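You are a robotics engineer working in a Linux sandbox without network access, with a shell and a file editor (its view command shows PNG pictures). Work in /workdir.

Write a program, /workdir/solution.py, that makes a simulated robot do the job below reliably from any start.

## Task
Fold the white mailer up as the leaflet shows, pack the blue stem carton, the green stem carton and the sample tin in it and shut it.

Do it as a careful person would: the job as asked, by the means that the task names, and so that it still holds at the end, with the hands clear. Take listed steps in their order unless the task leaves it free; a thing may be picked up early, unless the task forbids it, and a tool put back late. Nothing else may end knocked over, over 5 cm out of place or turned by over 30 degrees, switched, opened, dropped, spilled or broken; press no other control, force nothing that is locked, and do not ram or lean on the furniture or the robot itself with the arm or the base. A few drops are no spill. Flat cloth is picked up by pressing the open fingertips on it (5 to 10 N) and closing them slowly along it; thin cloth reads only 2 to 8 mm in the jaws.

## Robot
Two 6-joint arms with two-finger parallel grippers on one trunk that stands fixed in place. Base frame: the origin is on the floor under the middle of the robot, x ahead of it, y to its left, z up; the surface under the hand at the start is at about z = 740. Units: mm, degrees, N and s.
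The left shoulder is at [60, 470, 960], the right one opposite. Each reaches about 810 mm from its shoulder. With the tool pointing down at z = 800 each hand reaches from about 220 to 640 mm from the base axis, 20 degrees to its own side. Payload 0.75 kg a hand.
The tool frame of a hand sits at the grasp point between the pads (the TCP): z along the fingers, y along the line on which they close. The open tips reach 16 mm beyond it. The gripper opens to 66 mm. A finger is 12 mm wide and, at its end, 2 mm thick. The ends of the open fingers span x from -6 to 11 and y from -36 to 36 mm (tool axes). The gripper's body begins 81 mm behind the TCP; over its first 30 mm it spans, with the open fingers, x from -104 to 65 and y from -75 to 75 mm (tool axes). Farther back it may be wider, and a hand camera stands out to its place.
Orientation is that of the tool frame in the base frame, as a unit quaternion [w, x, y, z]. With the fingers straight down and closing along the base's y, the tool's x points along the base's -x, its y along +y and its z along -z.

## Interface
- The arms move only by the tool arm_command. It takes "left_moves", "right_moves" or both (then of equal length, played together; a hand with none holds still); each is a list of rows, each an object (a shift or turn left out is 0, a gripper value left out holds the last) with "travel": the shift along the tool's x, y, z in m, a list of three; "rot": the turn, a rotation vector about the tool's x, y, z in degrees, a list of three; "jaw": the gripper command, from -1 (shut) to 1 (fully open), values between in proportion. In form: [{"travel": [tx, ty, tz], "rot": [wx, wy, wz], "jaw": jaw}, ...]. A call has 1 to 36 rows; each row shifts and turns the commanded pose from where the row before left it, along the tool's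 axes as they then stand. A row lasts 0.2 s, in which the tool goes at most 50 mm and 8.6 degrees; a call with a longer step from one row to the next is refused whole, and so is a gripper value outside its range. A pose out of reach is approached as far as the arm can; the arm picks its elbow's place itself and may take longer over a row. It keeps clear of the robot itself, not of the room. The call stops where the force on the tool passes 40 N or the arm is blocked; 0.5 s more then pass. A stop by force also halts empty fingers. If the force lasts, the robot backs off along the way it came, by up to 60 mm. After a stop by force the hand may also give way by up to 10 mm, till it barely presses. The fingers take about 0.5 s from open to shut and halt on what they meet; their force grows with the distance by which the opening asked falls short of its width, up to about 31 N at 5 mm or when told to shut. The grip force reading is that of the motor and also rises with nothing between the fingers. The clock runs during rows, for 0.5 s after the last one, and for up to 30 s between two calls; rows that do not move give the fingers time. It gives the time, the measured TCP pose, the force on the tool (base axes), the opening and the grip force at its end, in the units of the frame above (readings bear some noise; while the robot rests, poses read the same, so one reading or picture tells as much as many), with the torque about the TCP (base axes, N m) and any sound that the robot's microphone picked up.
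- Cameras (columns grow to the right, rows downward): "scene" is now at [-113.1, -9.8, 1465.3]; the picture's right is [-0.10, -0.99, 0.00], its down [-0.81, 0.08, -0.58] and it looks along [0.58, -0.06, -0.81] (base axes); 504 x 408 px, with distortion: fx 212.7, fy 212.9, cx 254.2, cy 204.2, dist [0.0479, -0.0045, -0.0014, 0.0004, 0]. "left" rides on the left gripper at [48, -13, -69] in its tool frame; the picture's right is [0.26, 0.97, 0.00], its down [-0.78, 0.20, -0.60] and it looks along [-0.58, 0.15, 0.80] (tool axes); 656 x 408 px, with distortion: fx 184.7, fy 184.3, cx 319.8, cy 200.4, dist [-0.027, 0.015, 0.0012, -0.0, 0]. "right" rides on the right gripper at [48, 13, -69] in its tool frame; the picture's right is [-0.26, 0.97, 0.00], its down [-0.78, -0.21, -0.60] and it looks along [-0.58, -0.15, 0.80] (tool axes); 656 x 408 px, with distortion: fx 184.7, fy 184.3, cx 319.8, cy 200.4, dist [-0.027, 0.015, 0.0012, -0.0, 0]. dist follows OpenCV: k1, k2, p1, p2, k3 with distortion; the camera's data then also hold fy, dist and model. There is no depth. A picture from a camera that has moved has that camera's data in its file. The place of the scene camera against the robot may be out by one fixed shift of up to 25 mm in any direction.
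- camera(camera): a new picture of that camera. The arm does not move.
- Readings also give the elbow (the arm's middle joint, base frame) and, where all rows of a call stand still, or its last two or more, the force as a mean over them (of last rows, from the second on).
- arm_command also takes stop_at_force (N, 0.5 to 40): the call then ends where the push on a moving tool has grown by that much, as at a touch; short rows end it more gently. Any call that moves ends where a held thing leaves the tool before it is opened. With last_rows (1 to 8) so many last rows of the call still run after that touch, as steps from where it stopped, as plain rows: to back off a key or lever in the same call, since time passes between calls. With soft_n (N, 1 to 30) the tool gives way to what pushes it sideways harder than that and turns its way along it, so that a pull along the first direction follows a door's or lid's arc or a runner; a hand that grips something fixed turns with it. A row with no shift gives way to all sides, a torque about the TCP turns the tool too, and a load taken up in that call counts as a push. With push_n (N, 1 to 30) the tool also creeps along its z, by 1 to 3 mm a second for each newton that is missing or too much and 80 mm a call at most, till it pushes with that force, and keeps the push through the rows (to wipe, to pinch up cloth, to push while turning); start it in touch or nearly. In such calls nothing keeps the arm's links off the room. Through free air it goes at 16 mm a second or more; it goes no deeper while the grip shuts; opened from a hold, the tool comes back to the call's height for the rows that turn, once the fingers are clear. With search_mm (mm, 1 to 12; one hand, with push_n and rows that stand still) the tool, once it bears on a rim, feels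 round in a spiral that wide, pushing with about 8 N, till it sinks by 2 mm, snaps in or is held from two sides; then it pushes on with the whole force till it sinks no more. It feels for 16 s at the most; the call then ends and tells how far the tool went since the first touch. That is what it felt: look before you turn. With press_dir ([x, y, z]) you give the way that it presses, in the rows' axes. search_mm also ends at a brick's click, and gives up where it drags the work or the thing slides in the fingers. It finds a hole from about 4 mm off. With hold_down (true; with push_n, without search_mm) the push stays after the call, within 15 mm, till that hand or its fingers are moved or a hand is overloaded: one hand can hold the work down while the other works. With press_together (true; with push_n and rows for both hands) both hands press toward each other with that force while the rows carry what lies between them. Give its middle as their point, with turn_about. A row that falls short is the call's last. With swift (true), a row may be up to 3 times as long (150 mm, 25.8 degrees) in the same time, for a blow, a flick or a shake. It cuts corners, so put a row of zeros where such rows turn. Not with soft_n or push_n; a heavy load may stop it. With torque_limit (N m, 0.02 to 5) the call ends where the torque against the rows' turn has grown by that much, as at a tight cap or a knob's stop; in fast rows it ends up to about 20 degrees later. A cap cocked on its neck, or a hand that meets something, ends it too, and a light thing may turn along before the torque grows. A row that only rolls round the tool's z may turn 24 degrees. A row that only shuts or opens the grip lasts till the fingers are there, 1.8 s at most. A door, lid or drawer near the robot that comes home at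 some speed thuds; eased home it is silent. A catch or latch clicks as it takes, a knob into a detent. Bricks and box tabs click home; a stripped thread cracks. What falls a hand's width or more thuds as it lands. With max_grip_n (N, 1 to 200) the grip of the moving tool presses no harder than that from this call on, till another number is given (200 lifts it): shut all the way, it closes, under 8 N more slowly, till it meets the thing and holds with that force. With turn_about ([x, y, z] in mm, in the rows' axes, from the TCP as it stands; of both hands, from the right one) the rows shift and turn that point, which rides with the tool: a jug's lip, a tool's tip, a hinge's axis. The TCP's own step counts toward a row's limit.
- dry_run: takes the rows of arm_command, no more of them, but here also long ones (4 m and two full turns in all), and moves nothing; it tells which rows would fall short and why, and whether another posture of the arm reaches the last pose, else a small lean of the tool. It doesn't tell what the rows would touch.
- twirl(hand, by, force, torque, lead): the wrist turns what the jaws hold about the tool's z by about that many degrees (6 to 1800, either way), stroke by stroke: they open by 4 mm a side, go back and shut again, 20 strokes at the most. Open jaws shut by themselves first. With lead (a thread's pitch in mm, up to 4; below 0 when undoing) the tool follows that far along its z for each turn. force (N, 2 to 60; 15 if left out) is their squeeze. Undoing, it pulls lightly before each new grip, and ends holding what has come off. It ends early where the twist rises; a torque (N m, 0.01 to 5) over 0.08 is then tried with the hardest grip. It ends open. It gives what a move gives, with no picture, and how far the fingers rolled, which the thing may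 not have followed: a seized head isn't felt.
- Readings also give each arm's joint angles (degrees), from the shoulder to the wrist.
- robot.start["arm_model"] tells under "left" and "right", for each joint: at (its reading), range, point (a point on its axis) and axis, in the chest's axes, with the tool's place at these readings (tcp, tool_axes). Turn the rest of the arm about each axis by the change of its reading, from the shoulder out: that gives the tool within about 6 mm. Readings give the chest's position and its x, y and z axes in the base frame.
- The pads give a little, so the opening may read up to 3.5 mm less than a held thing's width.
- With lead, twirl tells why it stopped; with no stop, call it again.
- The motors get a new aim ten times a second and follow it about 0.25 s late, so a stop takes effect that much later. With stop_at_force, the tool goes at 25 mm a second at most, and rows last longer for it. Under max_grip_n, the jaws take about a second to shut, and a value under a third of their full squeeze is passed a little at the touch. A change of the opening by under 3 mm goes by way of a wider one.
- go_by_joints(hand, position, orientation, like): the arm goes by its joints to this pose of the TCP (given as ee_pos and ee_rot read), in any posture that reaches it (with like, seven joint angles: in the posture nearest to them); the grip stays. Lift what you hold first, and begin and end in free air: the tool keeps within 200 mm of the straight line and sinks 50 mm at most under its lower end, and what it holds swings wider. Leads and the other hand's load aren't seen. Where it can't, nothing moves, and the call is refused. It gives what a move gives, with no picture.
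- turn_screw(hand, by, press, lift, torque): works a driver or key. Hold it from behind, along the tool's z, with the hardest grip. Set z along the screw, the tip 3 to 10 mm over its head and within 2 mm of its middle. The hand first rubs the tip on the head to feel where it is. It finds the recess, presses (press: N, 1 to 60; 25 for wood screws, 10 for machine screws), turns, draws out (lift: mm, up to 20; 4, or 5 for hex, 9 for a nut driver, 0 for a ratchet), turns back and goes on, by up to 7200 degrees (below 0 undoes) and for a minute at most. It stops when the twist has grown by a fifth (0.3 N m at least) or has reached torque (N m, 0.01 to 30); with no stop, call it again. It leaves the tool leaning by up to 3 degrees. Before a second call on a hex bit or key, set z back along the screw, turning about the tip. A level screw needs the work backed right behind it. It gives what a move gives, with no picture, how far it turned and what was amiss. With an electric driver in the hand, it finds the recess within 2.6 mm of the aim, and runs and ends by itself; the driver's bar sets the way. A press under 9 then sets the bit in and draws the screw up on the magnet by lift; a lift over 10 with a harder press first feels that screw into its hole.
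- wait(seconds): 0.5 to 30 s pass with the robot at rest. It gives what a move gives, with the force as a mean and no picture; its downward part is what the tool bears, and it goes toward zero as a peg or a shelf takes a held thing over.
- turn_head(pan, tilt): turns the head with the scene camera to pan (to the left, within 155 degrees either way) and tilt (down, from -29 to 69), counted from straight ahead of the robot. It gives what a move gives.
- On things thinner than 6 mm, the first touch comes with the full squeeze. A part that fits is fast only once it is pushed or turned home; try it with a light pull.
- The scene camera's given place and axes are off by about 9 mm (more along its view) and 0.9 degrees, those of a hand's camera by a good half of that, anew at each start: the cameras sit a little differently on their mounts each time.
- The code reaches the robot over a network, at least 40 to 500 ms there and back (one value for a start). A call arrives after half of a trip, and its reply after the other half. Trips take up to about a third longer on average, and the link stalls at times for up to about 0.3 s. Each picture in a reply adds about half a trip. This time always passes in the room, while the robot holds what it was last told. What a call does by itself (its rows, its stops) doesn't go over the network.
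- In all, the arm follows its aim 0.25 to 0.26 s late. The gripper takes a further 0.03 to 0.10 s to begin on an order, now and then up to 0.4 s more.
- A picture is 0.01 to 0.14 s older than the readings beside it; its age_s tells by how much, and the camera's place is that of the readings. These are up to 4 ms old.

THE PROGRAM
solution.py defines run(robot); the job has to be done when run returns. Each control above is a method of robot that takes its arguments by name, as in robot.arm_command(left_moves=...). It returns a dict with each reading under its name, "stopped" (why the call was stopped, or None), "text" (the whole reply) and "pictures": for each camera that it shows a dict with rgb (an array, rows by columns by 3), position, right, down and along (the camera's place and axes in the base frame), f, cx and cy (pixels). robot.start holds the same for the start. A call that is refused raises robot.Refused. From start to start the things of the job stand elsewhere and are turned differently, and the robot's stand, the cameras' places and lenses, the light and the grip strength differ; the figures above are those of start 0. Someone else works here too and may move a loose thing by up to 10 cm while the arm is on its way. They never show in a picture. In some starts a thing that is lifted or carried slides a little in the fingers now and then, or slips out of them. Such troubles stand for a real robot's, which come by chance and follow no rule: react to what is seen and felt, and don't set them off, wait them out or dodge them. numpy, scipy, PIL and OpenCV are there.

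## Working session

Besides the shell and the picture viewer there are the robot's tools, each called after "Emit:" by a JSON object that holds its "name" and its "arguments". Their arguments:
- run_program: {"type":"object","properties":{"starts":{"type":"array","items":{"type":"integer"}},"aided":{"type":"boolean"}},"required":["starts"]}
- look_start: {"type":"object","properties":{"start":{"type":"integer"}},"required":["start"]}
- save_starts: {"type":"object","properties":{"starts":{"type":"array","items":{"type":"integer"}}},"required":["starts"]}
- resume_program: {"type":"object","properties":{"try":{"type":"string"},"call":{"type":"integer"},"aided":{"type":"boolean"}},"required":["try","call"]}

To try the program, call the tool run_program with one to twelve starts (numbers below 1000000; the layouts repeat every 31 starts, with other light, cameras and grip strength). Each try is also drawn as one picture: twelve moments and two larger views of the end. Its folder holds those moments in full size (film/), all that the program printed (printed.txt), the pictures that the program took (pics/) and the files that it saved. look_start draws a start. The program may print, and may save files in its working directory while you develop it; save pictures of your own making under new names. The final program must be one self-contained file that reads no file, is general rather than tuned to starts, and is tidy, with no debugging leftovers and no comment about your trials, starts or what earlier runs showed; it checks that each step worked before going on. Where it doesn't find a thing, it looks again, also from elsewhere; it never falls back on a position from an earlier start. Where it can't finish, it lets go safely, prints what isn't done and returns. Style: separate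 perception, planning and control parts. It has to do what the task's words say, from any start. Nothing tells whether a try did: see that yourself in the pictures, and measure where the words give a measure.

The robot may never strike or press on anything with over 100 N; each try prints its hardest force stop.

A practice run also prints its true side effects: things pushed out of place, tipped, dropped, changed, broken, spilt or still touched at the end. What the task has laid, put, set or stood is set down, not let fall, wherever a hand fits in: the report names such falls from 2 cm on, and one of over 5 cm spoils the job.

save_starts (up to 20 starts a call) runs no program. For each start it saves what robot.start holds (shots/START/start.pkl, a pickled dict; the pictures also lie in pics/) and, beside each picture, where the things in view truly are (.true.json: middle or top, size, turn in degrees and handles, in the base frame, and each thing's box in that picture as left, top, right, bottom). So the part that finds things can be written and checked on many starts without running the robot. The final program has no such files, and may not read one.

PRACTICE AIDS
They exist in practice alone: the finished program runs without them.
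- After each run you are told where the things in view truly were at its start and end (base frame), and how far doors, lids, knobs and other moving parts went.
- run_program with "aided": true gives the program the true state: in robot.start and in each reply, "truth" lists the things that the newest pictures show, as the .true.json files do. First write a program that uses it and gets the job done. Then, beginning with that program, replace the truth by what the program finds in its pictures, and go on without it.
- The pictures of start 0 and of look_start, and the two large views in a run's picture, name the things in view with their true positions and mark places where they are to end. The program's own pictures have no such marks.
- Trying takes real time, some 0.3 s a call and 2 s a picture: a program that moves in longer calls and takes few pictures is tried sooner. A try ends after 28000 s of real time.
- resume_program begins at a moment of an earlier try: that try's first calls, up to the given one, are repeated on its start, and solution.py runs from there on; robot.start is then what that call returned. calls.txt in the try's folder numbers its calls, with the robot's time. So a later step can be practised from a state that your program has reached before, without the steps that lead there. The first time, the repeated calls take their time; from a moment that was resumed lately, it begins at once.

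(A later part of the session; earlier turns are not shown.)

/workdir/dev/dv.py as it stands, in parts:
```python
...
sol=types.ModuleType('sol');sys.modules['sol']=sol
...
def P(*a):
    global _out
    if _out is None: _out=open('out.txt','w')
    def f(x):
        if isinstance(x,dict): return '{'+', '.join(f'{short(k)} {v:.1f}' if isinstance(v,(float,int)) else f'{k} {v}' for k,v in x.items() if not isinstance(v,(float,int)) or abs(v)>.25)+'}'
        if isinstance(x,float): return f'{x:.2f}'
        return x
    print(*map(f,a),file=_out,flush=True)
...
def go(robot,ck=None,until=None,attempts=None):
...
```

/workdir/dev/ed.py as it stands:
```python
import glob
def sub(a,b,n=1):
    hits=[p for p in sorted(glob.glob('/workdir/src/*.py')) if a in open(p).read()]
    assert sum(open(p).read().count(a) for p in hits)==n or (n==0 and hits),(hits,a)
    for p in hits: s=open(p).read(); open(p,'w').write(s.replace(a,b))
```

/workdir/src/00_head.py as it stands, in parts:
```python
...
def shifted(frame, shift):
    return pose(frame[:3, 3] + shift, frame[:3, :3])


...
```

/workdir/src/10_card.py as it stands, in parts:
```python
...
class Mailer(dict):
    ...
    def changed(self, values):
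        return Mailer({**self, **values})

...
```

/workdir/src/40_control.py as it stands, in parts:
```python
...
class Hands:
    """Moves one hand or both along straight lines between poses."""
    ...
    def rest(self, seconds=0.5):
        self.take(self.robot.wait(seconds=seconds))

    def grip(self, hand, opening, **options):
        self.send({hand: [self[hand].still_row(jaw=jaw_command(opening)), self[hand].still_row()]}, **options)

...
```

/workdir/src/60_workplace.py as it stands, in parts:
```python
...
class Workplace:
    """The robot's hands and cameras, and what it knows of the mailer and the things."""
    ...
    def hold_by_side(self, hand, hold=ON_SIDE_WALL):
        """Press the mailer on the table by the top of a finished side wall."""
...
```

```bash
cd /workdir && cat src/00_head.py src/10_card.py src/15_things.py
```

```text
"""Fold the white mailer, pack two stem cartons and a tin in it, and shut it.

The file has five parts: models (the card and the arms), perception, control,
planning, and the job itself.  Lengths are in mm, angles in degrees, forces in N.
"""
import contextlib
import copy
import re
from functools import cache, partial

import cv2
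import numpy as np
from scipy.ndimage import gaussian_filter, gaussian_filter1d, map_coordinates, maximum_filter1d
from scipy.optimize import least_squares
from scipy.spatial import ConvexHull
from scipy.spatial.distance import cdist
from scipy.spatial.transform import Rotation

TABLE_Z = 740.0
TABLE_CORNERS = (200.0, -640.0), (720.0, 260.0)
STAND_X, STAND_Z = 200.0, 833.0  # the upper front edge of the robot's own stand
HANDS = ("left", "right")
OTHER = {"left": "right", "right": "left"}
X_AXIS, Y_AXIS, UP = np.eye(3)
RAD = np.pi / 180
ATTEMPTS = 5


class StepFailed(Exception):
    """A step of the job could not be done."""


def unit(v):
    v = np.asarray(v, float)
    return v / np.maximum(np.linalg.norm(v, axis=-1, keepdims=True), 1e-9)


def dot(a, b):
    return (a * b).sum(-1)


def turn(vector):
    """Rotation matrix of a rotation vector in degrees."""
    return cv2.Rodrigues(np.asarray(vector, float) * RAD)[0]


def turn_vector(matrix):
    return Rotation.from_matrix(matrix).as_rotvec() / RAD


def pose(position=(0, 0, 0), rotation=np.eye(3)):
    result = np.eye(4)
    result[:3, :3], result[:3, 3] = rotation, position
    return result


def inverse(frame):
    return pose(-frame[:3, 3] @ frame[:3, :3], frame[:3, :3].T)


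def apply(frame, points):
    return np.asarray(points, float) @ frame[:3, :3].T + frame[:3, 3]


def nudged(frame, step):
    """The frame shifted by step[:3] and turned in place by step[3:]."""
    return pose(frame[:3, 3] + step[:3], turn(step[3:]) @ frame[:3, :3])


def difference(frame, other):
    """The step that nudges `other` onto `frame`."""
    return np.r_[frame[:3, 3] - other[:3, 3], turn_vector(frame[:3, :3] @ other[:3, :3].T)]


def shifted(frame, shift):
    return pose(frame[:3, 3] + shift, frame[:3, :3])


def backed(frame, length):
    return shifted(frame, -length * frame[:3, 2])


def distance(frame, other):
    return np.linalg.norm((frame - other)[:3, 3])


def heading(angle):
    return np.array([np.cos(angle * RAD), np.sin(angle * RAD), 0.0])


def bearing(vector):
    return np.arctan2(vector[1], vector[0]) / RAD


def blend(table, key):
    """A table's value at a key, interpolated between its entries."""
    keys = sorted(table)
    return np.apply_along_axis(lambda values: np.interp(key, keys, values), 0, [table[each] for each in keys])[()]


def wrapped(angle, period=360.0):
    return (angle + period / 2) % period - period / 2


def cuboid(xs, ys, zs):
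    return np.array([(x, y, z) for x in xs for y in ys for z in zs], float)


def filled(block, count):
    """Points on the lines between all corners of a block."""
    share = np.linspace(0, 1, count)[:, None, None, None]
    return np.unique((share * block[:, None] + (1 - share) * block[None]).reshape(-1, 3).round(3), axis=0)
# ======================================================================
# Models: the mailer
# ======================================================================
# The mailer's frame lies in the middle of its floor: x to the right, y toward
# the lid, z up.  Outlines and creases are given on the flat blank.

HALF_THICK = 1.5
FLOOR_X, FLOOR_Y, WALL = 88.3, 54.0, 63.0
EAR_X, LID_X, LID_LENGTH = 84.8, 77.0, 105.3
CREASE_STRENGTH = 1.8  # N mm of torque for each mm of a crease
SETTING_TIME = 4.0  # seconds for which a fold is held to take
SIDE = {"left": -1, "right": 1}


class Panel:
    """A rigid panel that turns about its crease with its parent; 90 is folded."""

    def __init__(self, parent, pivot, axis, outline):
        self.parent = parent
        self.pivot, self.axis = np.r_[pivot, 0.0], np.r_[axis, 0.0]
        outline = np.array(outline, float)
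        anticlockwise = cv2.contourArea(outline.astype(np.float32), True) > 0
        self.outline = outline if anticlockwise else outline[::-1]
        hull = cv2.convexHull(self.outline.astype(np.float32))[:, 0].astype(float)
        self.normals = unit(np.roll(hull, -1, 0) - hull)[:, ::-1] * (1, -1)
        self.offsets = (self.normals * hull).sum(1)

    def outside_by(self, points):
        return (points[..., :2] @ self.normals.T - self.offsets).max(-1)


def build_panels():
    def both_halves(half):
        return half + [(-x, y) for x, y in reversed(half)]

    lid_y = FLOOR_Y + WALL
    tuck_y = lid_y + LID_LENGTH
    panels = {
        "floor": Panel(None, (0, 0), (0, 0), both_halves([(FLOOR_X, -FLOOR_Y), (FLOOR_X, FLOOR_Y)])),
        "front": Panel("floor", (0, -FLOOR_Y), (-1, 0), both_halves(
            [(3.5, -107), (8.5, -111), (10.5, -117), (EAR_X, -117), (EAR_X, -FLOOR_Y)])),
        "back": Panel("floor", (0, FLOOR_Y), (1, 0), both_halves([(EAR_X, FLOOR_Y), (EAR_X, lid_y)])),
        "lid": Panel("back", (0, lid_y), (1, 0), both_halves([(LID_X, lid_y), (LID_X, tuck_y)])),
        "tuck": Panel("lid", (0, tuck_y), (1, 0), both_halves(
            [(73, tuck_y), (72.3, 262), (65.6, 273.6), (55, 279.2)])),
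    }
    ear = [(EAR_X, 57.2), (131, 57.2), (135.1, 61), (135.1, 99.2), (110, 113.7), (EAR_X, 115.3)]
    wing = [(LID_X, 119), (88, 121.7), (100, 127.9), (111, 137.1), (122, 150.3), (131.2, 164),
            (131.2, 196.8), (LID_X, 215.4)]
    strips = [("outer", "floor", FLOOR_X, 55.6, 151.5, 55.6), ("top", "outer", 151.5, 51.8, 158.2, 51.6),
              ("inner", "top", 158.2, 51.6, 220.0, 48.7)]
    for side, sign in SIDE.items():
        axis = (0, -sign)
        for wall, way in (("front", -1), ("back", 1)):
            panels[f"{side} {wall} ear"] = Panel(wall, (sign * EAR_X, 0), axis, np.multiply(ear, (sign, way)))
        panels[f"{side} wing"] = Panel("lid", (sign * LID_X, 0), axis, np.multiply(wing, (sign, 1)))
        for name, parent, x0, y0, x1, y1 in strips:
            outline = np.multiply([(x0, -y0), (x1, -y1), (x1, y1), (x0, y0)], (sign, 1))
            parent = parent if parent == "floor" else f"{side} {parent}"
            panels[f"{side} {name}"] = Panel(parent, (sign * x0, 0), axis, outline)
    return panels


PANELS = build_panels()
SLOTS = [np.array([(-2.3, -11.2), (-2.3, 11.2), (2.3, 11.2), (2.3, -11.2)]) + (x, y)
         for x in (-81.9, 81.9) for y in (-28.4, 28.4)]
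PLACE = ("x", "y", "z", "roll", "pitch", "yaw")
CREASES = tuple(PANELS)[1:]
FREEDOMS = PLACE + CREASES


class Mailer(dict):
    """Where the mailer lies and how far each of its creases is folded."""

    def __init__(self, values=()):
        super().__init__(dict.fromkeys(FREEDOMS, 0.0), z=TABLE_Z + HALF_THICK)
        self.update(values)

    def changed(self, values):
        return Mailer({**self, **values})

    @property
    def frame(self):
        rotation = turn((self["roll"], self["pitch"], 0)) @ turn(UP * self["yaw"])
        return pose((self["x"], self["y"], self["z"]), rotation)

    def panel_frames(self):
        """For each panel, the map from the flat blank to the world."""
        frames = {"floor": self.frame}
        for name in CREASES:
            panel = PANELS[name]
            rotation = turn(panel.axis * self[name])
            frames[name] = frames[panel.parent] @ pose(panel.pivot - rotation @ panel.pivot, rotation)
        return frames
# ======================================================================
# Models: the things to pack
# ======================================================================


class Thing:
    """A carton or the tin; its place is the middle of its underside, with x along its length."""

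    def __init__(self, name, size, colour=None):
        self.name, self.colour, self.place = name, colour, None
        self.length, self.width, self.height = size

    @property
    def is_round(self):
        return self.length == self.width

    def block(self, place=None):
        if self.is_round:
            rim = np.array([heading(angle) for angle in range(0, 360, 45)]) * self.width / 2
            corners = [point + UP * z for point in rim for z in (0, self.height)]
        else:
            corners = cuboid((-0.5, 0.5), (-0.5, 0.5), (0, 1)) * (self.length, self.width, self.height)
        return apply(self.place if place is None else place, corners)


def things_to_pack():
    return [Thing("blue stem carton", (100, 34, 18), "blue"), Thing("green stem carton", (100, 34, 18), "green"),
            Thing("sample tin", (41, 41, 17))]
```

```bash
cd /workdir && cat src/40_control.py src/57_table.py
```

```text
# ======================================================================
# Control: soft arms that follow paths of the true fingertips
# ======================================================================

JOINT_STIFFNESS = np.array([4.0, 4.6, 4.0, 0.8, 1.5, 0.5])  # N m per degree
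FINEST_STEP = np.array([0.06, 0.1, 0.15, 0.3, 0.25, 0.5])  # degrees
TRIM_RANGE = np.array([10.0, 20.0, 5.0, 2.0, 2.0, 2.0])  # degrees of travel over which a trim fades
FINEST_JAW_STEP = 3.2
ROWS_PER_CALL = 36
STEADY, SLOW = 12.0, 5.0  # mm per row


def reported_tool(reply, hand):
    w, x, y, z = reply[f"{hand}_ee_rot"]
    return pose(reply[f"{hand}_ee_pos"], Rotation.from_quat((x, y, z, w)).as_matrix())


def jaw_command(opening):
    return float(np.clip(2 * opening / FULL_OPENING - 1, -1, 1))


class Arm:
    """One arm's readings and commands; it aims ahead of the sag and friction of its joints."""

    def __init__(self, hand, start):
        self.name = hand
        shoulder = np.add(start["chest position"], start["arm_model"][hand]["point"][1])
        mount = inverse(reported_tool(start, hand) @ TOOL_TO_TIP) @ reported_camera(start["pictures"][hand])
        self.model = ArmModel(shoulder, mount)
        self.mirror = np.sign(start["arm_model"][hand]["axis"][0][2])
        # How far each joint rests beyond its aim after it went down (first row) or up.
        self.lag_table = np.array([(0.18, 0.0, 0.55, 0.4, 0.45, 0.3), (-0.18, 0.5, -0.3, -0.2, -0.15, -0.3)])
        self.lag_samples = []
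        self.read(start)
        self.restart()

    def read(self, reply):
        waist, shoulder, _, elbow, roll, pitch, twist = reply[f"{self.name}_joint angles"]
        joints = np.array([waist * self.mirror, shoulder, elbow - 90, roll * self.mirror, pitch, twist * self.mirror])
        hand, jacobian = self.model.jacobian(joints, 0 * self.model.errors)
        miss = difference(reported_tool(reply, self.name) @ TOOL_TO_TIP, hand)
        self.joints = joints + np.linalg.solve(jacobian.T @ jacobian + 4 * np.eye(6), jacobian.T @ miss)
        self.opening, self.force = reply[f"{self.name}_grip_width"], np.array(reply[f"{self.name}_contact_force"])

    def restart(self):
        self.aim, self.goal = self.joints.copy(), self.joints.copy()
        self.way, self.push, self.trim = np.zeros(6), np.zeros(3), np.zeros((2, 6))

    @property
    def pose(self):
        return self.model.hand(self.joints)

    @property
    def goal_pose(self):
        return self.model.hand(self.goal)

    @property
    def is_slack(self):
        """Whether the hand has ceased to bear on what it should press."""
        return np.linalg.norm(self.push) > 10 and -self.force @ self.push < 0.4 * self.push @ self.push

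    def lifting_lag(self, joints):
        return np.array([0, 0.25 * self.model.weight_torques(joints)[1], 0, 0, 0, 0])

    def learn_lag(self):
        """Refine the lag table after a move through free air."""
        lag = self.joints - self.aim - self.lifting_lag(self.joints) * (self.way < 0)
        self.lag_samples = self.lag_samples or [self.lag_table.copy()] * 2
        self.lag_samples.append(np.where([self.way < -0.99, self.way > 0.99], lag, np.nan))
        middle = np.nanmedian(self.lag_samples, 0)
        self.lag_table = np.nanmean(np.clip(self.lag_samples, middle - 0.5, middle + 0.5), 0)

    def correction(self):
        """The command row that takes out what the last move through free air has missed."""
        wanted = self.goal
        jacobian = self.model.jacobian(wanted)[1] * np.repeat((1.0, 0.5), 3)[:, None]
        miss = np.linalg.solve(jacobian.T @ jacobian + 2 * np.eye(6), jacobian.T @ jacobian @ (self.joints - wanted))
        self.trim += np.where([self.way < -0.99, self.way > 0.99], miss, 0)
        self.goal = np.where(np.abs(miss) > FINEST_STEP, wanted + miss, wanted)
        return self.row_to(self.aim_for(wanted, self.push))

    def aim_for(self, joints, push):
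        """The aim that brings the arm to these joints while it pushes with a force."""
        self.way = np.clip(self.way + (joints - self.goal) / 0.08, -1, 1)
        self.trim *= np.exp(-np.abs(joints - self.goal) / TRIM_RANGE)
        down, up = self.lag_table + self.trim + (self.lifting_lag(joints), np.zeros(6))
        lag = (up + down) / 2 + self.way * (up - down) / 2
        torques = self.model.jacobian(joints)[1][:3].T @ push / RAD / 1000
        self.goal, self.push = joints, push
        return np.clip(joints - lag + torques / JOINT_STIFFNESS, *JOINT_RANGE.T)

    def rows_needed(self, aim):
        step = difference(self.model.tool_as_read(aim), self.model.tool_as_read(self.aim))
        return int(max(np.linalg.norm(step[:3]) / 46, np.linalg.norm(step[3:]) / 8)) + 1

    def row_to(self, aim):
        """A command row, with the aim that it ends at."""
        step = inverse(self.model.tool_as_read(self.aim)) @ self.model.tool_as_read(aim)
        self.aim = aim
        return {"travel": (step[:3, 3] / 1000).tolist(), "rot": turn_vector(step[:3, :3]).tolist()}, aim

    def still_row(self, **orders):
        return orders, self.aim


class Hands:
    """Moves one hand or both along straight lines between poses."""

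    def __init__(self, robot):
        self.robot = robot
        self.arms = {hand: Arm(hand, robot.start) for hand in HANDS}
        self.clicks = 0

    def __getitem__(self, hand):
        return self.arms[hand]

    def take(self, reply):
        for arm in self.arms.values():
            arm.read(reply)
        self.clicks += "".join(re.findall(r"heard: .*", reply["text"])).count("click")
        return reply

    def send(self, rows, **options):
        """Play rows for one hand or both.

        Card that slides out of the jaws stops the rows, and so may a jolt at a
        hand that only holds the work down; neither is a reason to give up.
        """
        idle = [arm for hand, arm in self.arms.items() if hand not in rows]
        done, count, jolts = 0, len(next(iter(rows.values()))), 0
        while done < count:
            batch = slice(done, done + ROWS_PER_CALL)
            moves = {f"{hand}_moves": [row for row, _ in part[batch]] for hand, part in rows.items()}
            reply = self.take(self.robot.arm_command(**moves, **options))
            stopped = reply["stopped"]
            if stopped and "held thing" not in stopped:
                jolts += 1
                holders = [arm for arm in idle if f"{arm.name} hand" in stopped and arm.push.any()]
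                if not holders or jolts > 2:
                    self.stand_still()
                    raise StepFailed("a hand met more force than it may")
                holders[0].aim = holders[0].aim_for(holders[0].goal, 0.8 * holders[0].push)
            row = re.search(r"row (\d+)", stopped or "")
            done = min(count, done + (int(row[1]) if row else ROWS_PER_CALL))
            self.aim_at({arm.name: arm.aim for arm in idle if stopped or arm.is_slack})
            if stopped or "out of reach" in reply["text"]:
                self.aim_at({hand: part[done - 1][1] for hand, part in rows.items()})

    def stand_still(self):
        for arm in self.arms.values():
            arm.restart()
            arm.aim = arm.aim_for(arm.joints, np.zeros(3))
        self.aim_at({hand: arm.aim for hand, arm in self.arms.items()})

    def aim_at(self, aims):
        """Absolute commands, which make the commanded poses known again; tell whether they were all taken."""
        for _ in range(3):
            replies = [self.go_by_joints(self[hand], aim) for hand, aim in aims.items()]
            if not any(reply and reply["stopped"] for reply in replies):
                return all(replies)
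        return False

    def go_by_joints(self, arm, aim):
        tool = arm.model.tool_as_read(aim)
        x, y, z, w = Rotation.from_matrix(tool[:3, :3]).as_quat().tolist()
        waist, shoulder, elbow, roll, pitch, twist = (aim * (arm.mirror, 1, 1, arm.mirror, 1, arm.mirror)).tolist()
        try:
            reply = self.robot.go_by_joints(hand=arm.name, position=tool[:3, 3].tolist(), orientation=[w, x, y, z],
                                            like=[waist, shoulder, 0, elbow + 90, roll, pitch, twist])
        except self.robot.Refused:
            return None
        return self.take(reply)

    def play(self, joint_paths, pushes=None, opening=None, **options):
        """Lead the hands through their lists of joints, with one opening or with one for each step."""
        rows = {hand: [] for hand in joint_paths}
        steps = list(zip(*joint_paths.values()))
        openings, ordered = np.broadcast_to(np.array(opening, float), len(steps)), np.inf
        for index, together in enumerate(steps):
            push = np.zeros(3) if pushes is None else pushes[index]
            aims = {hand: self[hand].aim_for(joints, push) for hand, joints in zip(rows, together)}
            count = max(self[hand].rows_needed(aim) for hand, aim in aims.items())
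            for hand, aim in aims.items():
                rows[hand] += map(self[hand].row_to, np.linspace(self[hand].aim, aim, count + 1)[1:])
            if abs(openings[index] - ordered) > FINEST_JAW_STEP:
                ordered = openings[index]
                for hand in rows:
                    rows[hand][-count][0]["jaw"] = jaw_command(ordered)
        self.send(rows, **options)

    def follow(self, paths, pace=STEADY, push=(0, 0, 0), opening=None, **options):
        """Lead the hands through their lists of poses; push and opening are given once or for each pose."""
        joint_paths = {hand: [self[hand].goal] for hand in paths}
        waypoints = list(zip(*paths.values()))
        first = self[next(iter(paths))]
        pushes, arrivals = [first.push], [0]
        for targets, force in zip(waypoints, np.broadcast_to(push, (len(waypoints), 3))):
            starts = [self[hand].model.hand(joint_paths[hand][-1]) for hand in paths]
            steps = [difference(target, start) for target, start in zip(targets, starts)]
            count = int((np.linalg.norm(np.reshape(steps, (-1, 2, 3)), axis=2) / (pace, 4.5)).max()) + 1
            ramp = np.minimum(1, np.arange(1, count + 1) / min(count, 3))
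            pushes += [pushes[-1] + (force - pushes[-1]) * share for share in ramp]
            arrivals.append(arrivals[-1] + count)
            for hand, start, step in zip(paths, starts, steps):
                for index in range(1, count + 1):
                    model = self[hand].model
                    joints = model.within_range(model.solve(nudged(start, step * index / count), joint_paths[hand][-1]))
                    if joints is None:
                        raise StepFailed(f"the {hand} hand cannot reach that far")
                    joint_paths[hand].append(joints)
        if np.ndim(opening):
            opening = np.interp(np.arange(1, len(pushes)), arrivals, np.r_[first.opening, opening])
        self.play({hand: path[1:] for hand, path in joint_paths.items()}, pushes[1:], opening, **options)

    def move(self, hand, *poses, **options):
        self.follow({hand: poses}, **options)

    def swing(self, hand, route, opening=None):
        """Go through free air by way of the given postures."""
        arm = self[hand]
        in_step = self.aim_at({hand: arm.aim})  # small errors of the rows add up
        self.play({hand: arm.model.joint_path(route, 28.0, 5.5)[1:] + [route[-1]] * 2}, opening=opening)
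        if in_step:
            arm.learn_lag()
        else:
            self.aim_at({hand: arm.aim})

    def settle(self, hand, tolerance=1.0, tries=3):
        """Correct a hand in free air until its fingertips are where they were sent."""
        arm = self[hand]
        for _ in range(tries):
            if np.linalg.norm(difference(arm.pose, arm.goal_pose)[:3]) > tolerance:
                self.send({hand: [arm.correction(), arm.still_row()]})

    def lean_on(self, hand, force):
        """Press with a steady force where the hand stands.  At rest the joints' friction fades."""
        arm = self[hand]
        arm.way, arm.trim = 0 * arm.way, 0 * arm.trim
        self.play({hand: [arm.goal] * 5}, np.linspace(arm.push, force, 4)[[1, 2, 3, 3, 3]])

    def restart_at(self, hand, target):
        arm = self[hand]
        joints = arm.model.posture(target)
        way = np.sign(joints - arm.joints)
        self.aim_at({hand: joints})
        arm.restart()
        arm.aim, arm.way = joints, way

    def rest(self, seconds=0.5):
        self.take(self.robot.wait(seconds=seconds))

    def grip(self, hand, opening, **options):
        self.send({hand: [self[hand].still_row(jaw=jaw_command(opening)), self[hand].still_row()]}, **options)

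    def close_gently(self, hand, opening):
        openings = np.linspace(self[hand].opening, opening, max(2, int(abs(self[hand].opening - opening) / 3.5) + 1))
        self.send({hand: [self[hand].still_row(jaw=jaw_command(value), travel=[0, 0, 1e-6]) for value in openings[1:]]})
# ======================================================================
# Planning: where the blank and the things go
# ======================================================================

HOME = {"x": 383.0, "y": -10.0, "yaw": -91.0}  # where both hands reach all of the blank
EXACT, NEAR, WORKABLE = (6, 1.5), (10, 2.5), (22, 5)  # shifts and turns by which the mailer may be off it
HANDS_ROOM = (295.0, 135.0)  # half the size of the space that the hands need beside it
PASSING_X = 190.0  # how far from the mailer's middle things are carried past it
SEARCH_POINTS = (340, -350), (520, -330), (520, -150), (340, 150), (520, 150)  # their views cover the table
GRASP_HEIGHT, GRASP_LEAN = 5.0, 12.0


def is_within(mailer, other, leeway):
    shift, twist = leeway
    return distance(mailer.frame, other.frame) < shift and abs(mailer["yaw"] - other["yaw"]) < twist


def gap_to_blank(mailer, block):
    points = apply(inverse(mailer.frame), filled(block, 5))
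    return min(panel.outside_by(points).min() for panel in PANELS.values())


def ways_home(mailer):
    """Sequences of places that lead the blank home: turning as it shifts, earlier, or later."""
    def place(share, bow):
        shift, twist = np.clip(share + np.array((-bow, bow)) * share * (1 - share), 0, 1)
        shares = {"x": max(shift, twist), "y": shift, "yaw": twist}
        return mailer.changed({name: mailer[name] + shares[name] * (HOME[name] - mailer[name]) for name in HOME})

    return [[place(share, bow) for share in np.linspace(0, 1, 9)] for bow in (0, 0.7, -0.7, 1.5, -1.5)]


def next_slide(mailer, blocks):
    """The place to slide the blank toward next; it is chosen too far, since the blank lags behind the fingers."""
    def clearance(places):
        return min([25] + [gap_to_blank(place, block) for place in places[2:] for block in blocks])

    way = max(ways_home(mailer), key=clearance)
    near = [place for place in way[2:] if is_within(place, mailer, (70, 16))]
    goal = near[-1] if near else way[1]
    return mailer.changed({name: mailer[name] + 1.12 * (goal[name] - mailer[name]) for name in HOME})


def sliding_pose(mailer, hand, model):
    """Pose and opening of a hand with its fingertips on its own side of the mailer, flat or locked."""
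    if mailer[f"{hand} outer"] > 80:
        hold = max((BESIDE_LID if mailer[f"{hand} wing"] > 60 else BEFORE_WING, STEEP_ON_SIDE),
                   key=lambda each: min(15, model.ease(shifted(pressing_side(mailer, hand, each), 45 * UP))))
        return pressing_side(mailer, hand, hold), hold[2]
    if max(mailer[name] for name in CREASES) > 8:
        return pressing(mailer, hand, (185, 0), leaning(hand, 15, 0, 270), 0), 0
    spots = apply(mailer.frame, np.multiply([(150, 0, 3), (120, 30, 3), (60, 90, 3)], (SIDE[hand], 1, 1)))
    spot = max(spots, key=lambda spot: min(spot[0], STAND_X + 105))
    outward = (spot - model.shoulder) * (1, 1, 0)
    lean = np.interp(np.linalg.norm(outward), (330, 480), (0.1, 0.33))
    return pose(spot, attitude(lean * unit(outward) - UP, -outward)), 30


def is_in_the_way(mailer, block):
    x, y, _ = np.abs(apply(inverse(Mailer(HOME).frame), filled(block, 5))).T
    return (((x < HANDS_ROOM[0]) & (y < HANDS_ROOM[1] - 20 * (block[0, 1] > 0))).any()
            or min(gap_to_blank(place, block) for place in ways_home(mailer)[0][(8 if block[0, 1] > 0 else 2):]) < 20)


def waiting_place(mailer, thing, blocks):
    """A place out of the way: on the narrow left end of the table beside the lid, else the nearest free one."""
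    if thing.place[1, 3] > HOME["y"]:
        return pose((HOME["x"] + 178, HOME["y"] + 180, TABLE_Z))
    points = cuboid(range(300, 600, 20), range(-480, -310, 20), [TABLE_Z])
    places = [pose(point, thing.place[:3, :3]) for point in points]
    for place in sorted(places, key=lambda place: distance(place, thing.place)):
        if (not is_in_the_way(mailer, thing.block(shifted(place, 20 * Y_AXIS)))
                and all(cdist(filled(thing.block(place), 4), filled(block, 4)).min() > 40 for block in blocks)):
            return place
    raise StepFailed(f"there is no room for the {thing.name}")


def is_behind_lid(mailer, thing):
    """Whether the lid, bent back, would leave a hand no room to pick a thing up."""
    x, y, _ = (inverse(mailer.frame) @ thing.place)[:3, 3]
    return abs(x) < 215 and y > 40


def place_beside(mailer, hand):
    return mailer.frame @ pose((SIDE[hand] * (PASSING_X - 15), -30, -HALF_THICK), turn(UP * 90))


def grasp_pose(model, place):
    """The hand's pose that holds a thing across its width, leaning toward one of its ends."""
    return max((place @ pose(GRASP_HEIGHT * UP, turn(Y_AXIS * lean) @ attitude(-UP, -X_AXIS))
                for lean in (-GRASP_LEAN, GRASP_LEAN)), key=lambda grasp: min(20, model.ease(grasp)))


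def best_grasp(model, thing, obstacles):
    """A grasp with the camera toward the shoulder; on a round thing, turned as far as it takes to keep clear."""
    outward = (thing.place[:3, 3] - model.shoulder) * (1, 1, 0)
    if not thing.is_round:
        return grasp_pose(model, thing.place @ pose(rotation=turn(UP * 180 * (thing.place[:3, 0] @ outward < 0))))
    grasps = [grasp_pose(model, pose(thing.place[:3, 3], turn(UP * (bearing(outward) + angle))))
              for angle in (0, 25, -25, 50, -50, 75, -75)]
    return max(grasps, key=lambda grasp: min(20, hand_gap(grasp, FULL_OPENING, obstacles), 3 * model.ease(grasp)))


def handier_way_round(model, start, place, grip):
    """A place as it is or turned end for end, whichever the hand that holds the thing gets to more easily."""
    return max((place, place @ pose(rotation=turn(UP * 180))),
               key=lambda end: min(25, model.ease(end @ grip)) - abs(difference(end, start)[5]) / 20)


def carrying_path(mailer, hand, start, end):
    """Places of a thing on its way: low over the table, leaning away from the lid's wing, and over the side wall."""
    def beside(x, y, z, like, lean=0):
        rotation = turn(SIDE[hand] * lean * mailer.frame[:3, 1]) @ like[:3, :3]
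        return pose(apply(mailer.frame, (SIDE[hand] * x, y, z)), rotation)

    low, high = 30, WALL + 22
    (x, y), (end_x, end_y) = ((inverse(mailer.frame) @ place)[:2, 3] * (SIDE[hand], 1) for place in (start, end))
    if mailer[f"{hand} outer"] < 45:
        return [shifted(start, low * UP), shifted(end, low * UP)]
    if abs(x) < FLOOR_X and abs(y) < FLOOR_Y:
        return [beside(x, y, high, start), beside(end_x, end_y, high, end)]
    path = [shifted(start, low * UP)]
    if y > 0:
        path += [beside(max(x, PASSING_X), y, low, start, 23 * (x < 250)), beside(PASSING_X, -25, low, start, 23)]
    if end_x > FLOOR_X:
        return path + [shifted(end, low * UP)]
    return path + [beside(PASSING_X, -15, low, end), beside(160, 0, high, end), beside(end_x, end_y, high, end)]


def nudging(mailer, hand, point):
    """A hand's pose in the mailer with the ridge on the back of its shut fingers at a point."""
    return mailer.frame @ pose(point - 4 * SIDE[hand] * X_AXIS, turn(X_AXIS * 8) @ leaning(hand, GRASP_LEAN, 0, 0))


def lies_clear_inside(mailer, thing):
    """Whether a thing lies in the mailer and leaves room for the wings and the tuck flap."""
    x, y, _ = apply(inverse(mailer.frame), thing.block()).T
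    return np.abs(x).max() < LID_X - 6 and -FLOOR_Y + 16 < y.min() and y.max() < FLOOR_Y + 5
```

```bash
cd /workdir && cat src/35_things.py src/50_plan.py
```

```text
# ======================================================================
# Perception: the things to pack
# ======================================================================

TIN_LABEL_RADIUS = 18.5


def level_grid(low, high, z, cell):
    xs, ys = np.meshgrid(np.arange(low[0], high[0], cell), np.arange(low[1], high[1], cell))
    return np.stack([xs, ys, np.full(xs.shape, float(z))], -1)


def find_carton(view, carton, grid):
    """The place at which a carton's outline fits a patch of its colour, or None."""
    shown, pixels = view.shows(grid), view.pixels(grid)
    levels = np.array([sample(np.log(gaussian_filter(view.rgb[..., index] + 12.0, 0.6)), pixels) for index in range(3)])
    red, green, blue = levels - np.median((levels - levels.mean(0))[:, shown], 1)[:, None, None]
    tint = shown * (np.minimum(blue - red, 1.5 * (blue - green)) / 1.8 if carton.colour == "blue"
                    else np.minimum(green - red, 1.5 * (green - blue)))
    eye, top = view.camera[:3, 3], grid[0, 0, 2]
    directions = np.array([heading(angle) for angle in range(0, 360, 10)]).T

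    def place_at(values):
        return pose((values[0], values[1], top - carton.height), turn(UP * values[2]))

    def misfit(values, extent):
        rays = carton.block(place_at(values)) - eye
        return ((eye + rays * (top - eye[2]) / rays[:, 2:]) @ directions).max(0) + values[3] - extent

    gap = np.ones((int(8 / (grid[0, 1, 0] - grid[0, 0, 0])),) * 2, np.uint8)
    count, patches = cv2.connectedComponents(cv2.dilate((tint > 0.06).astype(np.uint8), gap))
    best, least = None, 2 + 0.6 * np.linalg.norm(grid.mean((0, 1)) - eye) / view.focal[0]
    for index in range(1, count):
        strong = np.percentile(tint[patches == index], 95)
        points = grid[(patches == index) & (tint > max(0.06, 0.17 * strong))]
        if strong > 0.15 and 60 < np.ptp(points, axis=0).max() < 150:
            along = np.linalg.eigh(np.cov(points[:, :2].T))[1][:, 1]
            guess = np.r_[points.mean(0)[:2], np.arctan2(along[1], along[0]) / RAD, 0]
            fit = least_squares(misfit, guess, loss="soft_l1", args=((points @ directions).max(0),))
            error = np.abs(fit.fun).mean() + abs(fit.x[3]) / 4
            if error < least:
                best, least = place_at(fit.x), error
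    return best


def find_tin(view, tin, grid):
    """The place at which the picture grows darker all round the tin's white label, or None."""
    cell = grid[0, 1, 0] - grid[0, 0, 0]
    slopes = slopes_of(sample(view.shade, view.pixels(grid)), 1.8 / cell) * view.shows(grid)
    drops = []
    for x, y, _ in map(heading, range(0, 360, 15)):
        drop = -(slopes[0] * x + slopes[1] * y) - 0.5 * np.abs(slopes[0] * y - slopes[1] * x)
        drops.append(np.roll(drop, np.round(-TIN_LABEL_RADIUS / cell * np.array((y, x))).astype(int), (0, 1)))
    score = np.sort(drops, 0)[2:14].mean(0)
    if score.max() < 0.3:
        return None
    peak = grid[np.unravel_index(score.argmax(), score.shape)]
    near = (score > 0.7 * score.max()) & (np.linalg.norm(grid - peak, axis=-1) < 8)
    return pose(grid[near].mean(0) - tin.height * UP)


def find_thing(view, thing, low, high, floor, cell):
    """Search a rectangle of a level surface for a thing that lies on it."""
    grid = level_grid(low, high, floor + thing.height, cell)
    if not view.shows(grid).any():
        return None
    return (find_tin if thing.is_round else find_carton)(view, thing, grid)
# ======================================================================
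# Planning
# ======================================================================


def attitude(along, camera_side):
    """The hand's rotation with the fingers along one direction and its camera toward another."""
    z = unit(along)
    y = unit(np.cross(z, camera_side))
    return np.c_[np.cross(y, z), y, z]


def parking_pose(hand):
    return pose((330, -SIDE[hand] * 400, TABLE_Z + 240), attitude(-UP, -X_AXIS))


def gap_to_stand(points):
    return np.maximum(points[:, 0] - STAND_X, points[:, 2] - STAND_Z).min()


def survey_poses(model, mailer, count=9):
    """Poses from which a hand's camera sees the flat blank, chosen to reveal the arm's errors."""
    middle = apply(mailer.frame, (0, 40, 0))
    outward = unit((middle - model.shoulder) * (1, 1, 0))
    sideways = np.cross(UP, outward)
    random = np.random.default_rng(0)
    options = []
    for _ in range(3000):
        lean, sway, twist, ahead, aside, height = random.uniform((-.4, -.8, -170, -130, -130, 70),
                                                                 (1.1, .8, 170, 100, 130, 160))
        rotation = attitude(lean * outward + sway * sideways - UP, -outward) @ turn(UP * twist)
        target = pose(middle + ahead * outward + aside * sideways + height * UP, rotation)
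        camera = target @ model.camera_mount
        sight = camera[:3, :3] @ unit((0, -0.25, 1))
        if sight[2] > -0.7 or sight @ unit(middle - camera[:3, 3]) < 0.93:
            continue
        joints = model.posture(target)
        if (joints is not None and model.margin(joints) > 8 and joints[4] > 20 and joints[2] > -58
                and gap_to_stand(apply(target, hand_shape(FULL_OPENING)[0])) > 55):
            effects = [difference(model.camera(joints, errors), camera)
                       for errors in model.errors + np.diag(ArmModel.ERROR_SPREAD) * 0.1]
            options.append((target, joints, np.array(effects) * 10 / np.repeat((0.5, 0.15), 3)))
        if len(options) == 80:
            break
    information, chosen = np.eye(len(ArmModel.ERROR_SPREAD)), []
    for _ in range(min(count, len(options))):
        gains = [np.linalg.slogdet(information + effects @ effects.T)[1] for _, _, effects in options]
        chosen.append(options.pop(int(np.argmax(gains))))
        information = information + chosen[-1][2] @ chosen[-1][2].T
    return [target for target, joints, _ in sorted(chosen, key=lambda option: option[1][5])]


@cache
def finger_points(opening):
    """Points along the edges of both fingers, in the hand's frame."""
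    return np.concatenate([filled(block, 20) for block in finger_blocks(opening)])


def touching(mailer, name, spot, rotation, face=-1, opening=0.0):
    """The hand's pose with the shut fingers, or one open one, against a panel's outer (-1) or inner face."""
    panel_frame = mailer.panel_frames()[name]
    rotation, normal = mailer.frame[:3, :3] @ rotation, panel_frame[:3, 2] * face
    hand = fingertip_at(apply(panel_frame, (*spot, 0)), rotation, opening, normal)
    points = finger_points(opening)
    points = apply(inverse(panel_frame) @ hand, points[points[:, 1] * (rotation[:, 1] @ normal) * opening >= 0])
    depth = (-face * points[PANELS[name].outside_by(points) < 0, 2]).max()
    return shifted(hand, normal * (depth + HALF_THICK))


def folding_force(mailer, crease, name, spot):
    """The force at a spot of a panel that bends a crease on."""
    frames, hinge = mailer.panel_frames(), PANELS[crease]
    lever = apply(frames[name], (*spot, 0)) - apply(frames[crease], hinge.pivot)
    way = np.cross(frames[crease][:3, :3] @ hinge.axis, lever)
    return way / (way @ way) * CREASE_STRENGTH * np.ptp(hinge.outline @ hinge.axis[:2])


def angles_between(first, last, step=5.0):
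    return np.linspace(first, last, int(abs(last - first) / step) + 2)


def fingertip_at(point, rotation, opening, toward):
    """The hand's pose that puts the inner edge of the fingertip lying toward a direction at a point."""
    return pose(point - rotation[:, 1] * np.sign(rotation[:, 1] @ toward) * opening / 2, rotation)


def leaning(hand, tilt, toward=0.0, camera=180.0):
    """A hand's rotation in the mailer's frame; headings are given as for the right hand."""
    rotation = turn(np.cross(UP, heading(toward)) * tilt) @ attitude(-UP, heading(camera))
    return np.diag((SIDE[hand], 1, 1)) @ rotation @ np.diag((1, SIDE[hand], 1))


def pressing(mailer, hand, spot, rotation, opening):
    """The hand's pose with its fingertips on the flat card; the spot is given as for the right hand."""
    lowest = (finger_points(opening) @ rotation[2]).min()
    return mailer.frame @ pose((SIDE[hand] * spot[0], spot[1], HALF_THICK - lowest), rotation)


@cache
def panel_points(name):
    panel = PANELS[name]
    low, high = panel.outline.min(0) + 3, panel.outline.max(0)
    grid = cuboid(np.arange(low[0], high[0], 8), np.arange(low[1], high[1], 8), [0])
    return np.r_[grid[panel.outside_by(grid) < 0], outline_samples(panel.outline, 5)[0]]


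@cache
def hand_shape(opening):
    """Corners of a hand's blocks, their bounding planes, and where each block's planes begin."""
    blocks = finger_blocks(opening) + HAND_BODY
    planes = [np.unique(ConvexHull(block).equations.round(5), axis=0) for block in blocks]
    return (np.concatenate([filled(block, 3) for block in blocks]), np.concatenate(planes),
            np.cumsum([0] + [len(part) for part in planes[:-1]]))


def hand_gap(hand, opening, points):
    """How far a hand keeps from the nearest of some points."""
    _, planes, starts = hand_shape(round(opening))
    return np.maximum.reduceat(planes[:, :3] @ apply(inverse(hand), points).T + planes[:, 3:], starts).min()


def obstacle_points(mailer, blocks):
    card = [apply(frame, panel_points(name)) for name, frame in mailer.panel_frames().items()]
    return np.concatenate(card + [filled(block, 8) for block in blocks])


class Surroundings:
    """What one hand has to keep clear of on its way: the mailer, the things, the other arm, table and stand."""

    def __init__(self, arm, other, mailer, things):
        self.arm = arm
        other_arm = [filled(block, 4) for block in other.model.blocks(other.joints, other.opening)]
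        self.points = np.concatenate([obstacle_points(mailer, things)] + other_arm)

    def clearance(self, joints, opening):
        hand, pivots, _ = self.arm.model.chain(joints)
        corners = apply(hand, hand_shape(round(opening))[0])
        forearm, offsets = pivots[4] - pivots[2], self.points - pivots[2]
        offsets -= np.outer(np.clip(offsets @ forearm / (forearm @ forearm), 0, 1), forearm)
        return min(hand_gap(hand, opening, self.points), corners[:, 2].min() - TABLE_Z, gap_to_stand(corners) - 15,
                   np.linalg.norm(offsets, axis=1).min() - 40)

    def shortfall(self, route, opening):
        """By how much a route through the given postures comes too close; next to its ends it may come closer."""
        path = self.arm.model.joint_path(route, 12.0, 3.0)
        gaps = np.array([self.clearance(joints, opening) for joints in path])
        steps = np.arange(len(path))
        return (np.minimum(np.minimum(gaps[0] + steps, gaps[-1] + steps[::-1]) - 3, 25) - gaps).max()

    def route(self, target, opening, detours):
        """Postures that lead to a pose: straight, or by the first detour that keeps clear."""
        model, best = self.arm.model, None
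        for detour in [[]] + detours:
            route = [self.arm.goal] + [model.posture(place) for place in detour + [target]]
            if all(joints is not None for joints in route):
                shortfall = self.shortfall(route, opening)
                if best is None or shortfall < best[0]:
                    best = shortfall, route
                if shortfall <= 2:
                    break
        if best is None:
            raise StepFailed(f"the {self.arm.name} hand cannot reach that far")
        return best[1]
```

```bash
cd /workdir/dev && python3 - <<'E'
from ed import sub
sub('''        """Hold the lid down till its crease has taken, and draw it forward so that the flap wedges."""
        work, hands = self.work, self.hands
        work.hold_by_side("left", BESIDE_LID)
        mailer = self.mailer.changed({"back": 90})
''','''        """Seat both side walls; hold the lid down till its crease has taken, drawing it forward to wedge the flap."""
        work, hands = self.work, self.hands
        for hand in HANDS:
            work.hold_by_side(hand, BESIDE_LID)
        hands.rest(2 * SETTING_TIME)
        mailer = self.mailer.changed({"back": 90})
''')
sub('''    except StepFailed as trouble:
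        print(f"Stopped, since {trouble}. Not done: " + "; ".join(step[0] for step in steps) + ".")
''','''    except Exception as trouble:
        print(f"Stopped: {trouble}. Not done: " + "; ".join(step[0] for step in steps) + ".")
''')
E
cd /workdir; grep "^# " runs/085_start166/out.txt; cat dev/stub.py
```

```text
# 0 find the mailer t0 real0
# 68 put the blue stem carton aside t145 real151
# 88 put the green stem carton aside t172 real186
# 91 put the sample tin aside t177 real192
# 92 lay the blank straight t177 real193
# 113 raise the back wall t209 real257
# 150 raise the front wall t286 real402
# 190 stand the back wall up t368 real519
# 222 stand the front wall up t430 real592
# 244 fold the right back ear in t480 real655
# 268 fold the right front ear in t542 real718
# 283 lock the right side wall t580 real762
# 343 fold the left back ear in t721 real923
# 380 fold the left front ear in t793 real1025
# 395 lock the left side wall t827 real1083
# 439 fetch the blue stem carton from behind the lid t935 real1254
# 457 bend the lid back t966 real1302
# 476 pack the blue stem carton t1005 real1357
# 504 push the blue stem carton to the back t1049 real1400
# 516 pack the green stem carton t1064 real1418
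# 583 pack the sample tin t1156 real1530
# 607 crease the tuck flap t1193 real1575
# 642 fold the left wing in t1278 real1715
# 661 fold the right wing in t1319 real1838
# 695 lower the lid t1382 real1983
# 723 tuck the flap in t1443 real2085
# 740 press the lid home t1476 real2127
# 770 ALL DONE t1556 real2203
import sys; sys.path.insert(0,'/workdir/dev')
from dv import *
def run(robot): go(robot,ck=(),attempts=3)
```

```bash
cd /workdir; sed -n '/^# 516/,/^# 607/p' runs/085_start166/out.txt | cut -c1-200; grep -l "thud\|held thing" runs/08[35]_*/out.txt 2>/dev/null | head; for d in runs/085_*; do echo $d; sed -n '/pack the blue/,/crease the tuck/p' $d/out.txt | grep -v "look\|far" | cut -c1-150; done
```

```text
# 516 pack the green stem carton t1064 real1418
  RECENTRE 516 {x 387.9, y -9.4, yaw -85.1}
524 look 0.88 @388,-9,-84.8 err 1,1,0
531 look 0.87 @388,-10,-85.6 err 1,0,0
538 look 0.88 @388,-9,-85.9 err 2,1,0
546 look 0.86 @387,-10,-87.0 err 1,0,0
553 look 0.85 @387,-11,-88.4 err 1,-1,-0
560 spot g 435,-445,-13 true 437,-445,-12 z749
565 look 0.92 @387,-11,-88.4 err 1,-1,-0
572 look 0.96 @389,-11,-88.3 err 3,-1,-0
581 spot g 378,-11,-88 true 378,-12,-88 z752
583 look 0.90 @389,-10,-88.7 err -0,0,-1 front 83
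# 583 pack the sample tin t1156 real1530
586 spot s 470,-348,0 true 471,-348,-68 z748
590 look 0.91 @390,-10,-88.6 err 1,0,-1
597 look 0.90 @391,-10,-88.5 err 2,0,-1
605 spot s 396,-10,0 true 396,-11,8 z769
607 look 0.88 @388,-10,-88.6 err -1,0,-1
# 607 crease the tuck flap t1193 real1575
runs/085_start163/out.txt
runs/085_start165/out.txt
runs/085_start166/out.txt
runs/085_start167/out.txt
runs/085_start162
# 494 pack the blue stem carton t1061 real1384
501 spot b 350,157,-0 true 344,160,1 z749
520 spot b 384,-18,89 true 380,-14,-90 z752
# 522 push the blue stem carton to the back t1107 real1435
531 spot b 422,-21,86 true 418,-17,86 z752
# 531 pack the green stem carton t1120 real1453
536 spot g 301,-438,36 true 300,-434,37 z749
554 spot g 379,-17,89 true 376,-12,-90 z752
# 556 pack the sample tin t1162 real1500
559 spot s 614,-303,0 true 612,-297,57 z748
582 spot s 399,-18,0 true 395,-13,-49 z769
# 584 crease the tuck flap t1210 real1555
runs/085_start163
# 469 pack the blue stem carton t1041 real1393
476 spot b 353,165,1 true 356,164,1 z749
495 spot b 391,-5,-89 true 394,-5,-89 z752
# 497 push the blue stem carton to the back t1087 real1447
509 spot b 430,-9,85 true 432,-10,85 z752
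# 509 pack the green stem carton t1103 real1466
514 spot g 343,-398,9 true 343,-398,9 z749
532 spot g 389,-7,-89 true 392,-7,-89 z752
# 534 pack the sample tin t1143 real1514
537 spot s 440,-377,0 true 441,-378,-60 z748
558 spot s 409,-8,0 true 411,-10,17 z769
# 560 crease the tuck flap t1186 real1566
runs/085_start164
# 497 pack the blue stem carton t1197 real1577
504 spot b 352,163,-1 true 350,166,0 z749
522 spot b 380,-13,89 true 381,-9,-90 z752
# 524 push the blue stem carton to the back t1248 real1633
534 spot b 419,-15,85 true 420,-11,86 z752
# 534 pack the green stem carton t1264 real1651
539 spot g 354,-440,26 true 358,-437,27 z749
557 spot g 379,-13,89 true 380,-9,-90 z752
# 559 pack the sample tin t1312 real1706
562 spot s 469,-398,0 true 473,-394,68 z748
583 spot s 398,-16,0 true 398,-12,-33 z769
# 585 crease the tuck flap t1361 real1791
runs/085_start165
# 536 pack the blue stem carton t1162 real1572
543 spot b 355,170,-1 true 360,168,-1 z749
560 spot b 381,-6,86 true 387,-7,86 z752
# 562 push the blue stem carton to the back t1206 real1626
571 spot b 420,-11,83 true 424,-13,83 z752
# 571 pack the green stem carton t1219 real1642
576 spot g 379,-452,-7 true 381,-454,-7 z749
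595 spot g 376,-5,87 true 381,-7,88 z752
# 597 pack the sample tin t1265 real1697
600 spot s 356,-376,0 true 359,-377,-71 z748
618 spot s 395,-8,0 true 401,-10,-2 z769
# 620 crease the tuck flap t1304 real1762
runs/085_start166
# 476 pack the blue stem carton t1005 real1357
483 spot b 340,162,3 true 338,162,4 z749
502 spot b 380,-11,-88 true 380,-10,-87 z752
# 504 push the blue stem carton to the back t1049 real1400
516 spot b 421,-12,-89 true 420,-11,-88 z752
# 516 pack the green stem carton t1064 real1418
  RECENTRE 516 {x 387.9, y -9.4, yaw -85.1}
560 spot g 435,-445,-13 true 437,-445,-12 z749
581 spot g 378,-11,-88 true 378,-12,-88 z752
# 583 pack the sample tin t1156 real1530
586 spot s 470,-348,0 true 471,-348,-68 z748
605 spot s 396,-10,0 true 396,-11,8 z769
# 607 crease the tuck flap t1193 real1575
runs/085_start167
# 478 pack the blue stem carton t980 real1363
485 spot b 344,158,2 true 343,153,2 z749
505 spot b 385,-12,-89 true 383,-17,-89 z752
# 507 push the blue stem carton to the back t1024 real1409
518 spot b 424,-16,85 true 421,-20,85 z752
# 518 pack the green stem carton t1038 real1425
523 spot g 372,-420,26 true 367,-424,25 z749
542 spot g 384,-15,89 true 383,-20,89 z752
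# 544 pack the sample tin t1077 real1475
547 spot s 583,-269,0 true 579,-274,-68 z748
568 spot s 404,-16,0 true 401,-20,1 z769
# 570 crease the tuck flap t1118 real1525
```

```bash
cd /workdir; cat >> dev/dv.py <<'E'

DROPS={}
_cp=sol.carrying_path; _carry=sol.Workplace.carry; _move=sol.Hands.move
def carry_(w,hand,thing,plan,opening):
    """dev: let the thing slip at a given distance from the mailer's middle"""
    x=DROPS.pop(thing.name[0],None)
    if x is None: return _carry(w,hand,thing,plan,opening)
    left=[0]
    def cp(M,h,a,b):
        p=_cp(M,h,a,b); s=np.clip((160-x)/160,0,1); q=shifted(p[-2],(p[-1]-p[-2])[:3,3]*s); left[0]=len(p); return p[:-1]+[q,p[-1]]
    def mv(H,h,*a,**k):
        _move(H,h,*a,**k); left[0]-=1
        if left[0]==0: P('  DROP',thing.name,x); H.grip(h,thing.width+8); H.rest(); H.grip(h,0)
    sol.carrying_path=cp; sol.Hands.move=mv
    try: return _carry(w,hand,thing,plan,opening)
    finally: sol.carrying_path=_cp; sol.Hands.move=_move
sol.Workplace.carry=carry_
E
cat > solution.py <<'E'
import sys; sys.path.insert(0,'/workdir/dev')
import dv; from dv import *
def run(robot):
    dv.DROPS.update(b=0,g=160,s=160)
    go(robot,ck=('085_start167',478))
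E
```

```text
(no output)
```

Emit:
{"name": "resume_program", "arguments": {"try": "085_start167", "call": 478, "aided": true}}

```text
start 167: the program ran to its end; ended at 1677 s after 388 calls; force stops 0; side effects: sm long was dropped, not set down; blue stem carton was let fall 8 cm into its place; picture: runs/086_start167/film.png
truly, at the start (base frame, mm): white mailer middle [351.0, -87.0, 741.0], turned -65.0 degrees; blue stem carton middle [393.0, 169.0, 749.0], turned -14.0 degrees; white mailer inside top [354.0, -85.0, 743.0], turned -65.0 degrees; green stem carton middle [367.0, -424.0, 749.0], turned 25.0 degrees; sample tin middle [579.0, -274.0, 748.0], turned -68.0 degrees; white mailer right front ear middle [321.0, -221.0, 741.0], turned to -0.0 degrees (shut 90.0, open 0.0); white mailer left back ear middle [380.0, 48.0, 741.0], turned to 0.0 degrees (shut 90.0, open 0.0); white mailer left outer wall middle [299.0, 22.0, 741.0], turned to -0.0 degrees (shut 90.0, open 0.0); white mailer left wall top middle [285.0, 53.0, 741.0], turned to 0.0 degrees (shut 90.0, open 0.0); white mailer right inner wall middle [431.0, -258.0, 741.0], turned to 0.0 degrees (shut 90.0, open 0.0); white mailer left inner wall middle [270.0, 84.0, 741.0], turned to 0.0 degrees (shut 90.0, open 0.0); white mailer right wall top middle [416.0, -227.0, 741.0], turned to 0.0 degrees (shut 90.0, open 0.0); white mailer right outer wall middle [402.0, -195.0, 741.0], turned to -0.0 degrees (shut 90.0, open 0.0); white mailer left lid wing middle [461.0, 76.0, 741.0], turned to 0.0 degrees (shut 90.0, open 0.0); white mailer back wall middle [428.0, -50.0, 741.0], turned to -0.0 degrees (shut 90.0, open 0.0); white mailer left front ear middle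 [228.0, -24.0, 741.0], turned to -0.0 degrees (shut 90.0, open 0.0)
truly, at the end (base frame, mm): white mailer middle [388.0, -20.0, 741.0], turned -89.0 degrees; white mailer inside top [392.0, -20.0, 743.0], turned -89.0 degrees; white mailer right wall top middle [390.0, -106.0, 805.0], turned to 87.0 degrees (shut 90.0, open 0.0); white mailer right outer wall middle [390.0, -109.0, 773.0], turned to 89.6 degrees (shut 90.0, open 0.0); white mailer right inner wall middle [390.0, -102.0, 774.0], turned to 92.4 degrees (shut 90.0, open 0.0); white mailer right lid wing middle [391.0, -96.0, 779.0], turned to 93.4 degrees (shut 90.0, open 0.0); white mailer left wall top middle [387.0, 65.0, 805.0], turned to 83.9 degrees (shut 90.0, open 0.0); white mailer left outer wall middle [387.0, 68.0, 773.0], turned to 89.6 degrees (shut 90.0, open 0.0); white mailer left inner wall middle [387.0, 61.0, 774.0], turned to 95.4 degrees (shut 90.0, open 0.0); white mailer left lid wing middle [388.0, 57.0, 779.0], turned to 89.1 degrees (shut 90.0, open 0.0); white mailer lid middle [389.0, -20.0, 802.0], turned to 91.2 degrees (shut 90.0, open 0.0); white mailer front wall middle [334.0, -21.0, 773.0], turned to 89.0 degrees (shut 90.0, open 0.0); white mailer tuck flap middle [337.0, -21.0, 772.0], turned to 88.4 degrees (shut 90.0, open 0.0)
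truly, parts that move: white mailer right front ear turns from 90 (shut) to 0 (open) degrees: -0 at the start, -41.5 to 151 on the way, 89.5 at the end; white mailer left back ear turns from 90 (shut) to 0 (open) degrees: 0 at the start, -70.5 to 150.5 on the way, 89.5 at the end; white mailer left outer wall turns from 90 (shut) to 0 (open) degrees: -0 at the start, -0.1 to 90.4 on the way, 89.6 at the end; white mailer left wall top turns from 90 (shut) to 0 (open) degrees: 0 at the start, -0.3 to 99.1 on the way, 83.9 at the end; white mailer right inner wall turns from 90 (shut) to 0 (open) degrees: 0 at the start, -0.3 to 108.3 on the way, 92.4 at the end; white mailer left inner wall turns from 90 (shut) to 0 (open) degrees: 0 at the start, -0.1 to 108.9 on the way, 95.4 at the end; white mailer right wall top turns from 90 (shut) to 0 (open) degrees: 0 at the start, 0 to 99.5 on the way, 87 at the end; white mailer right outer wall turns from 90 (shut) to 0 (open) degrees: -0 at the start, -0.2 to 90.4 on the way, 89.6 at the end
```

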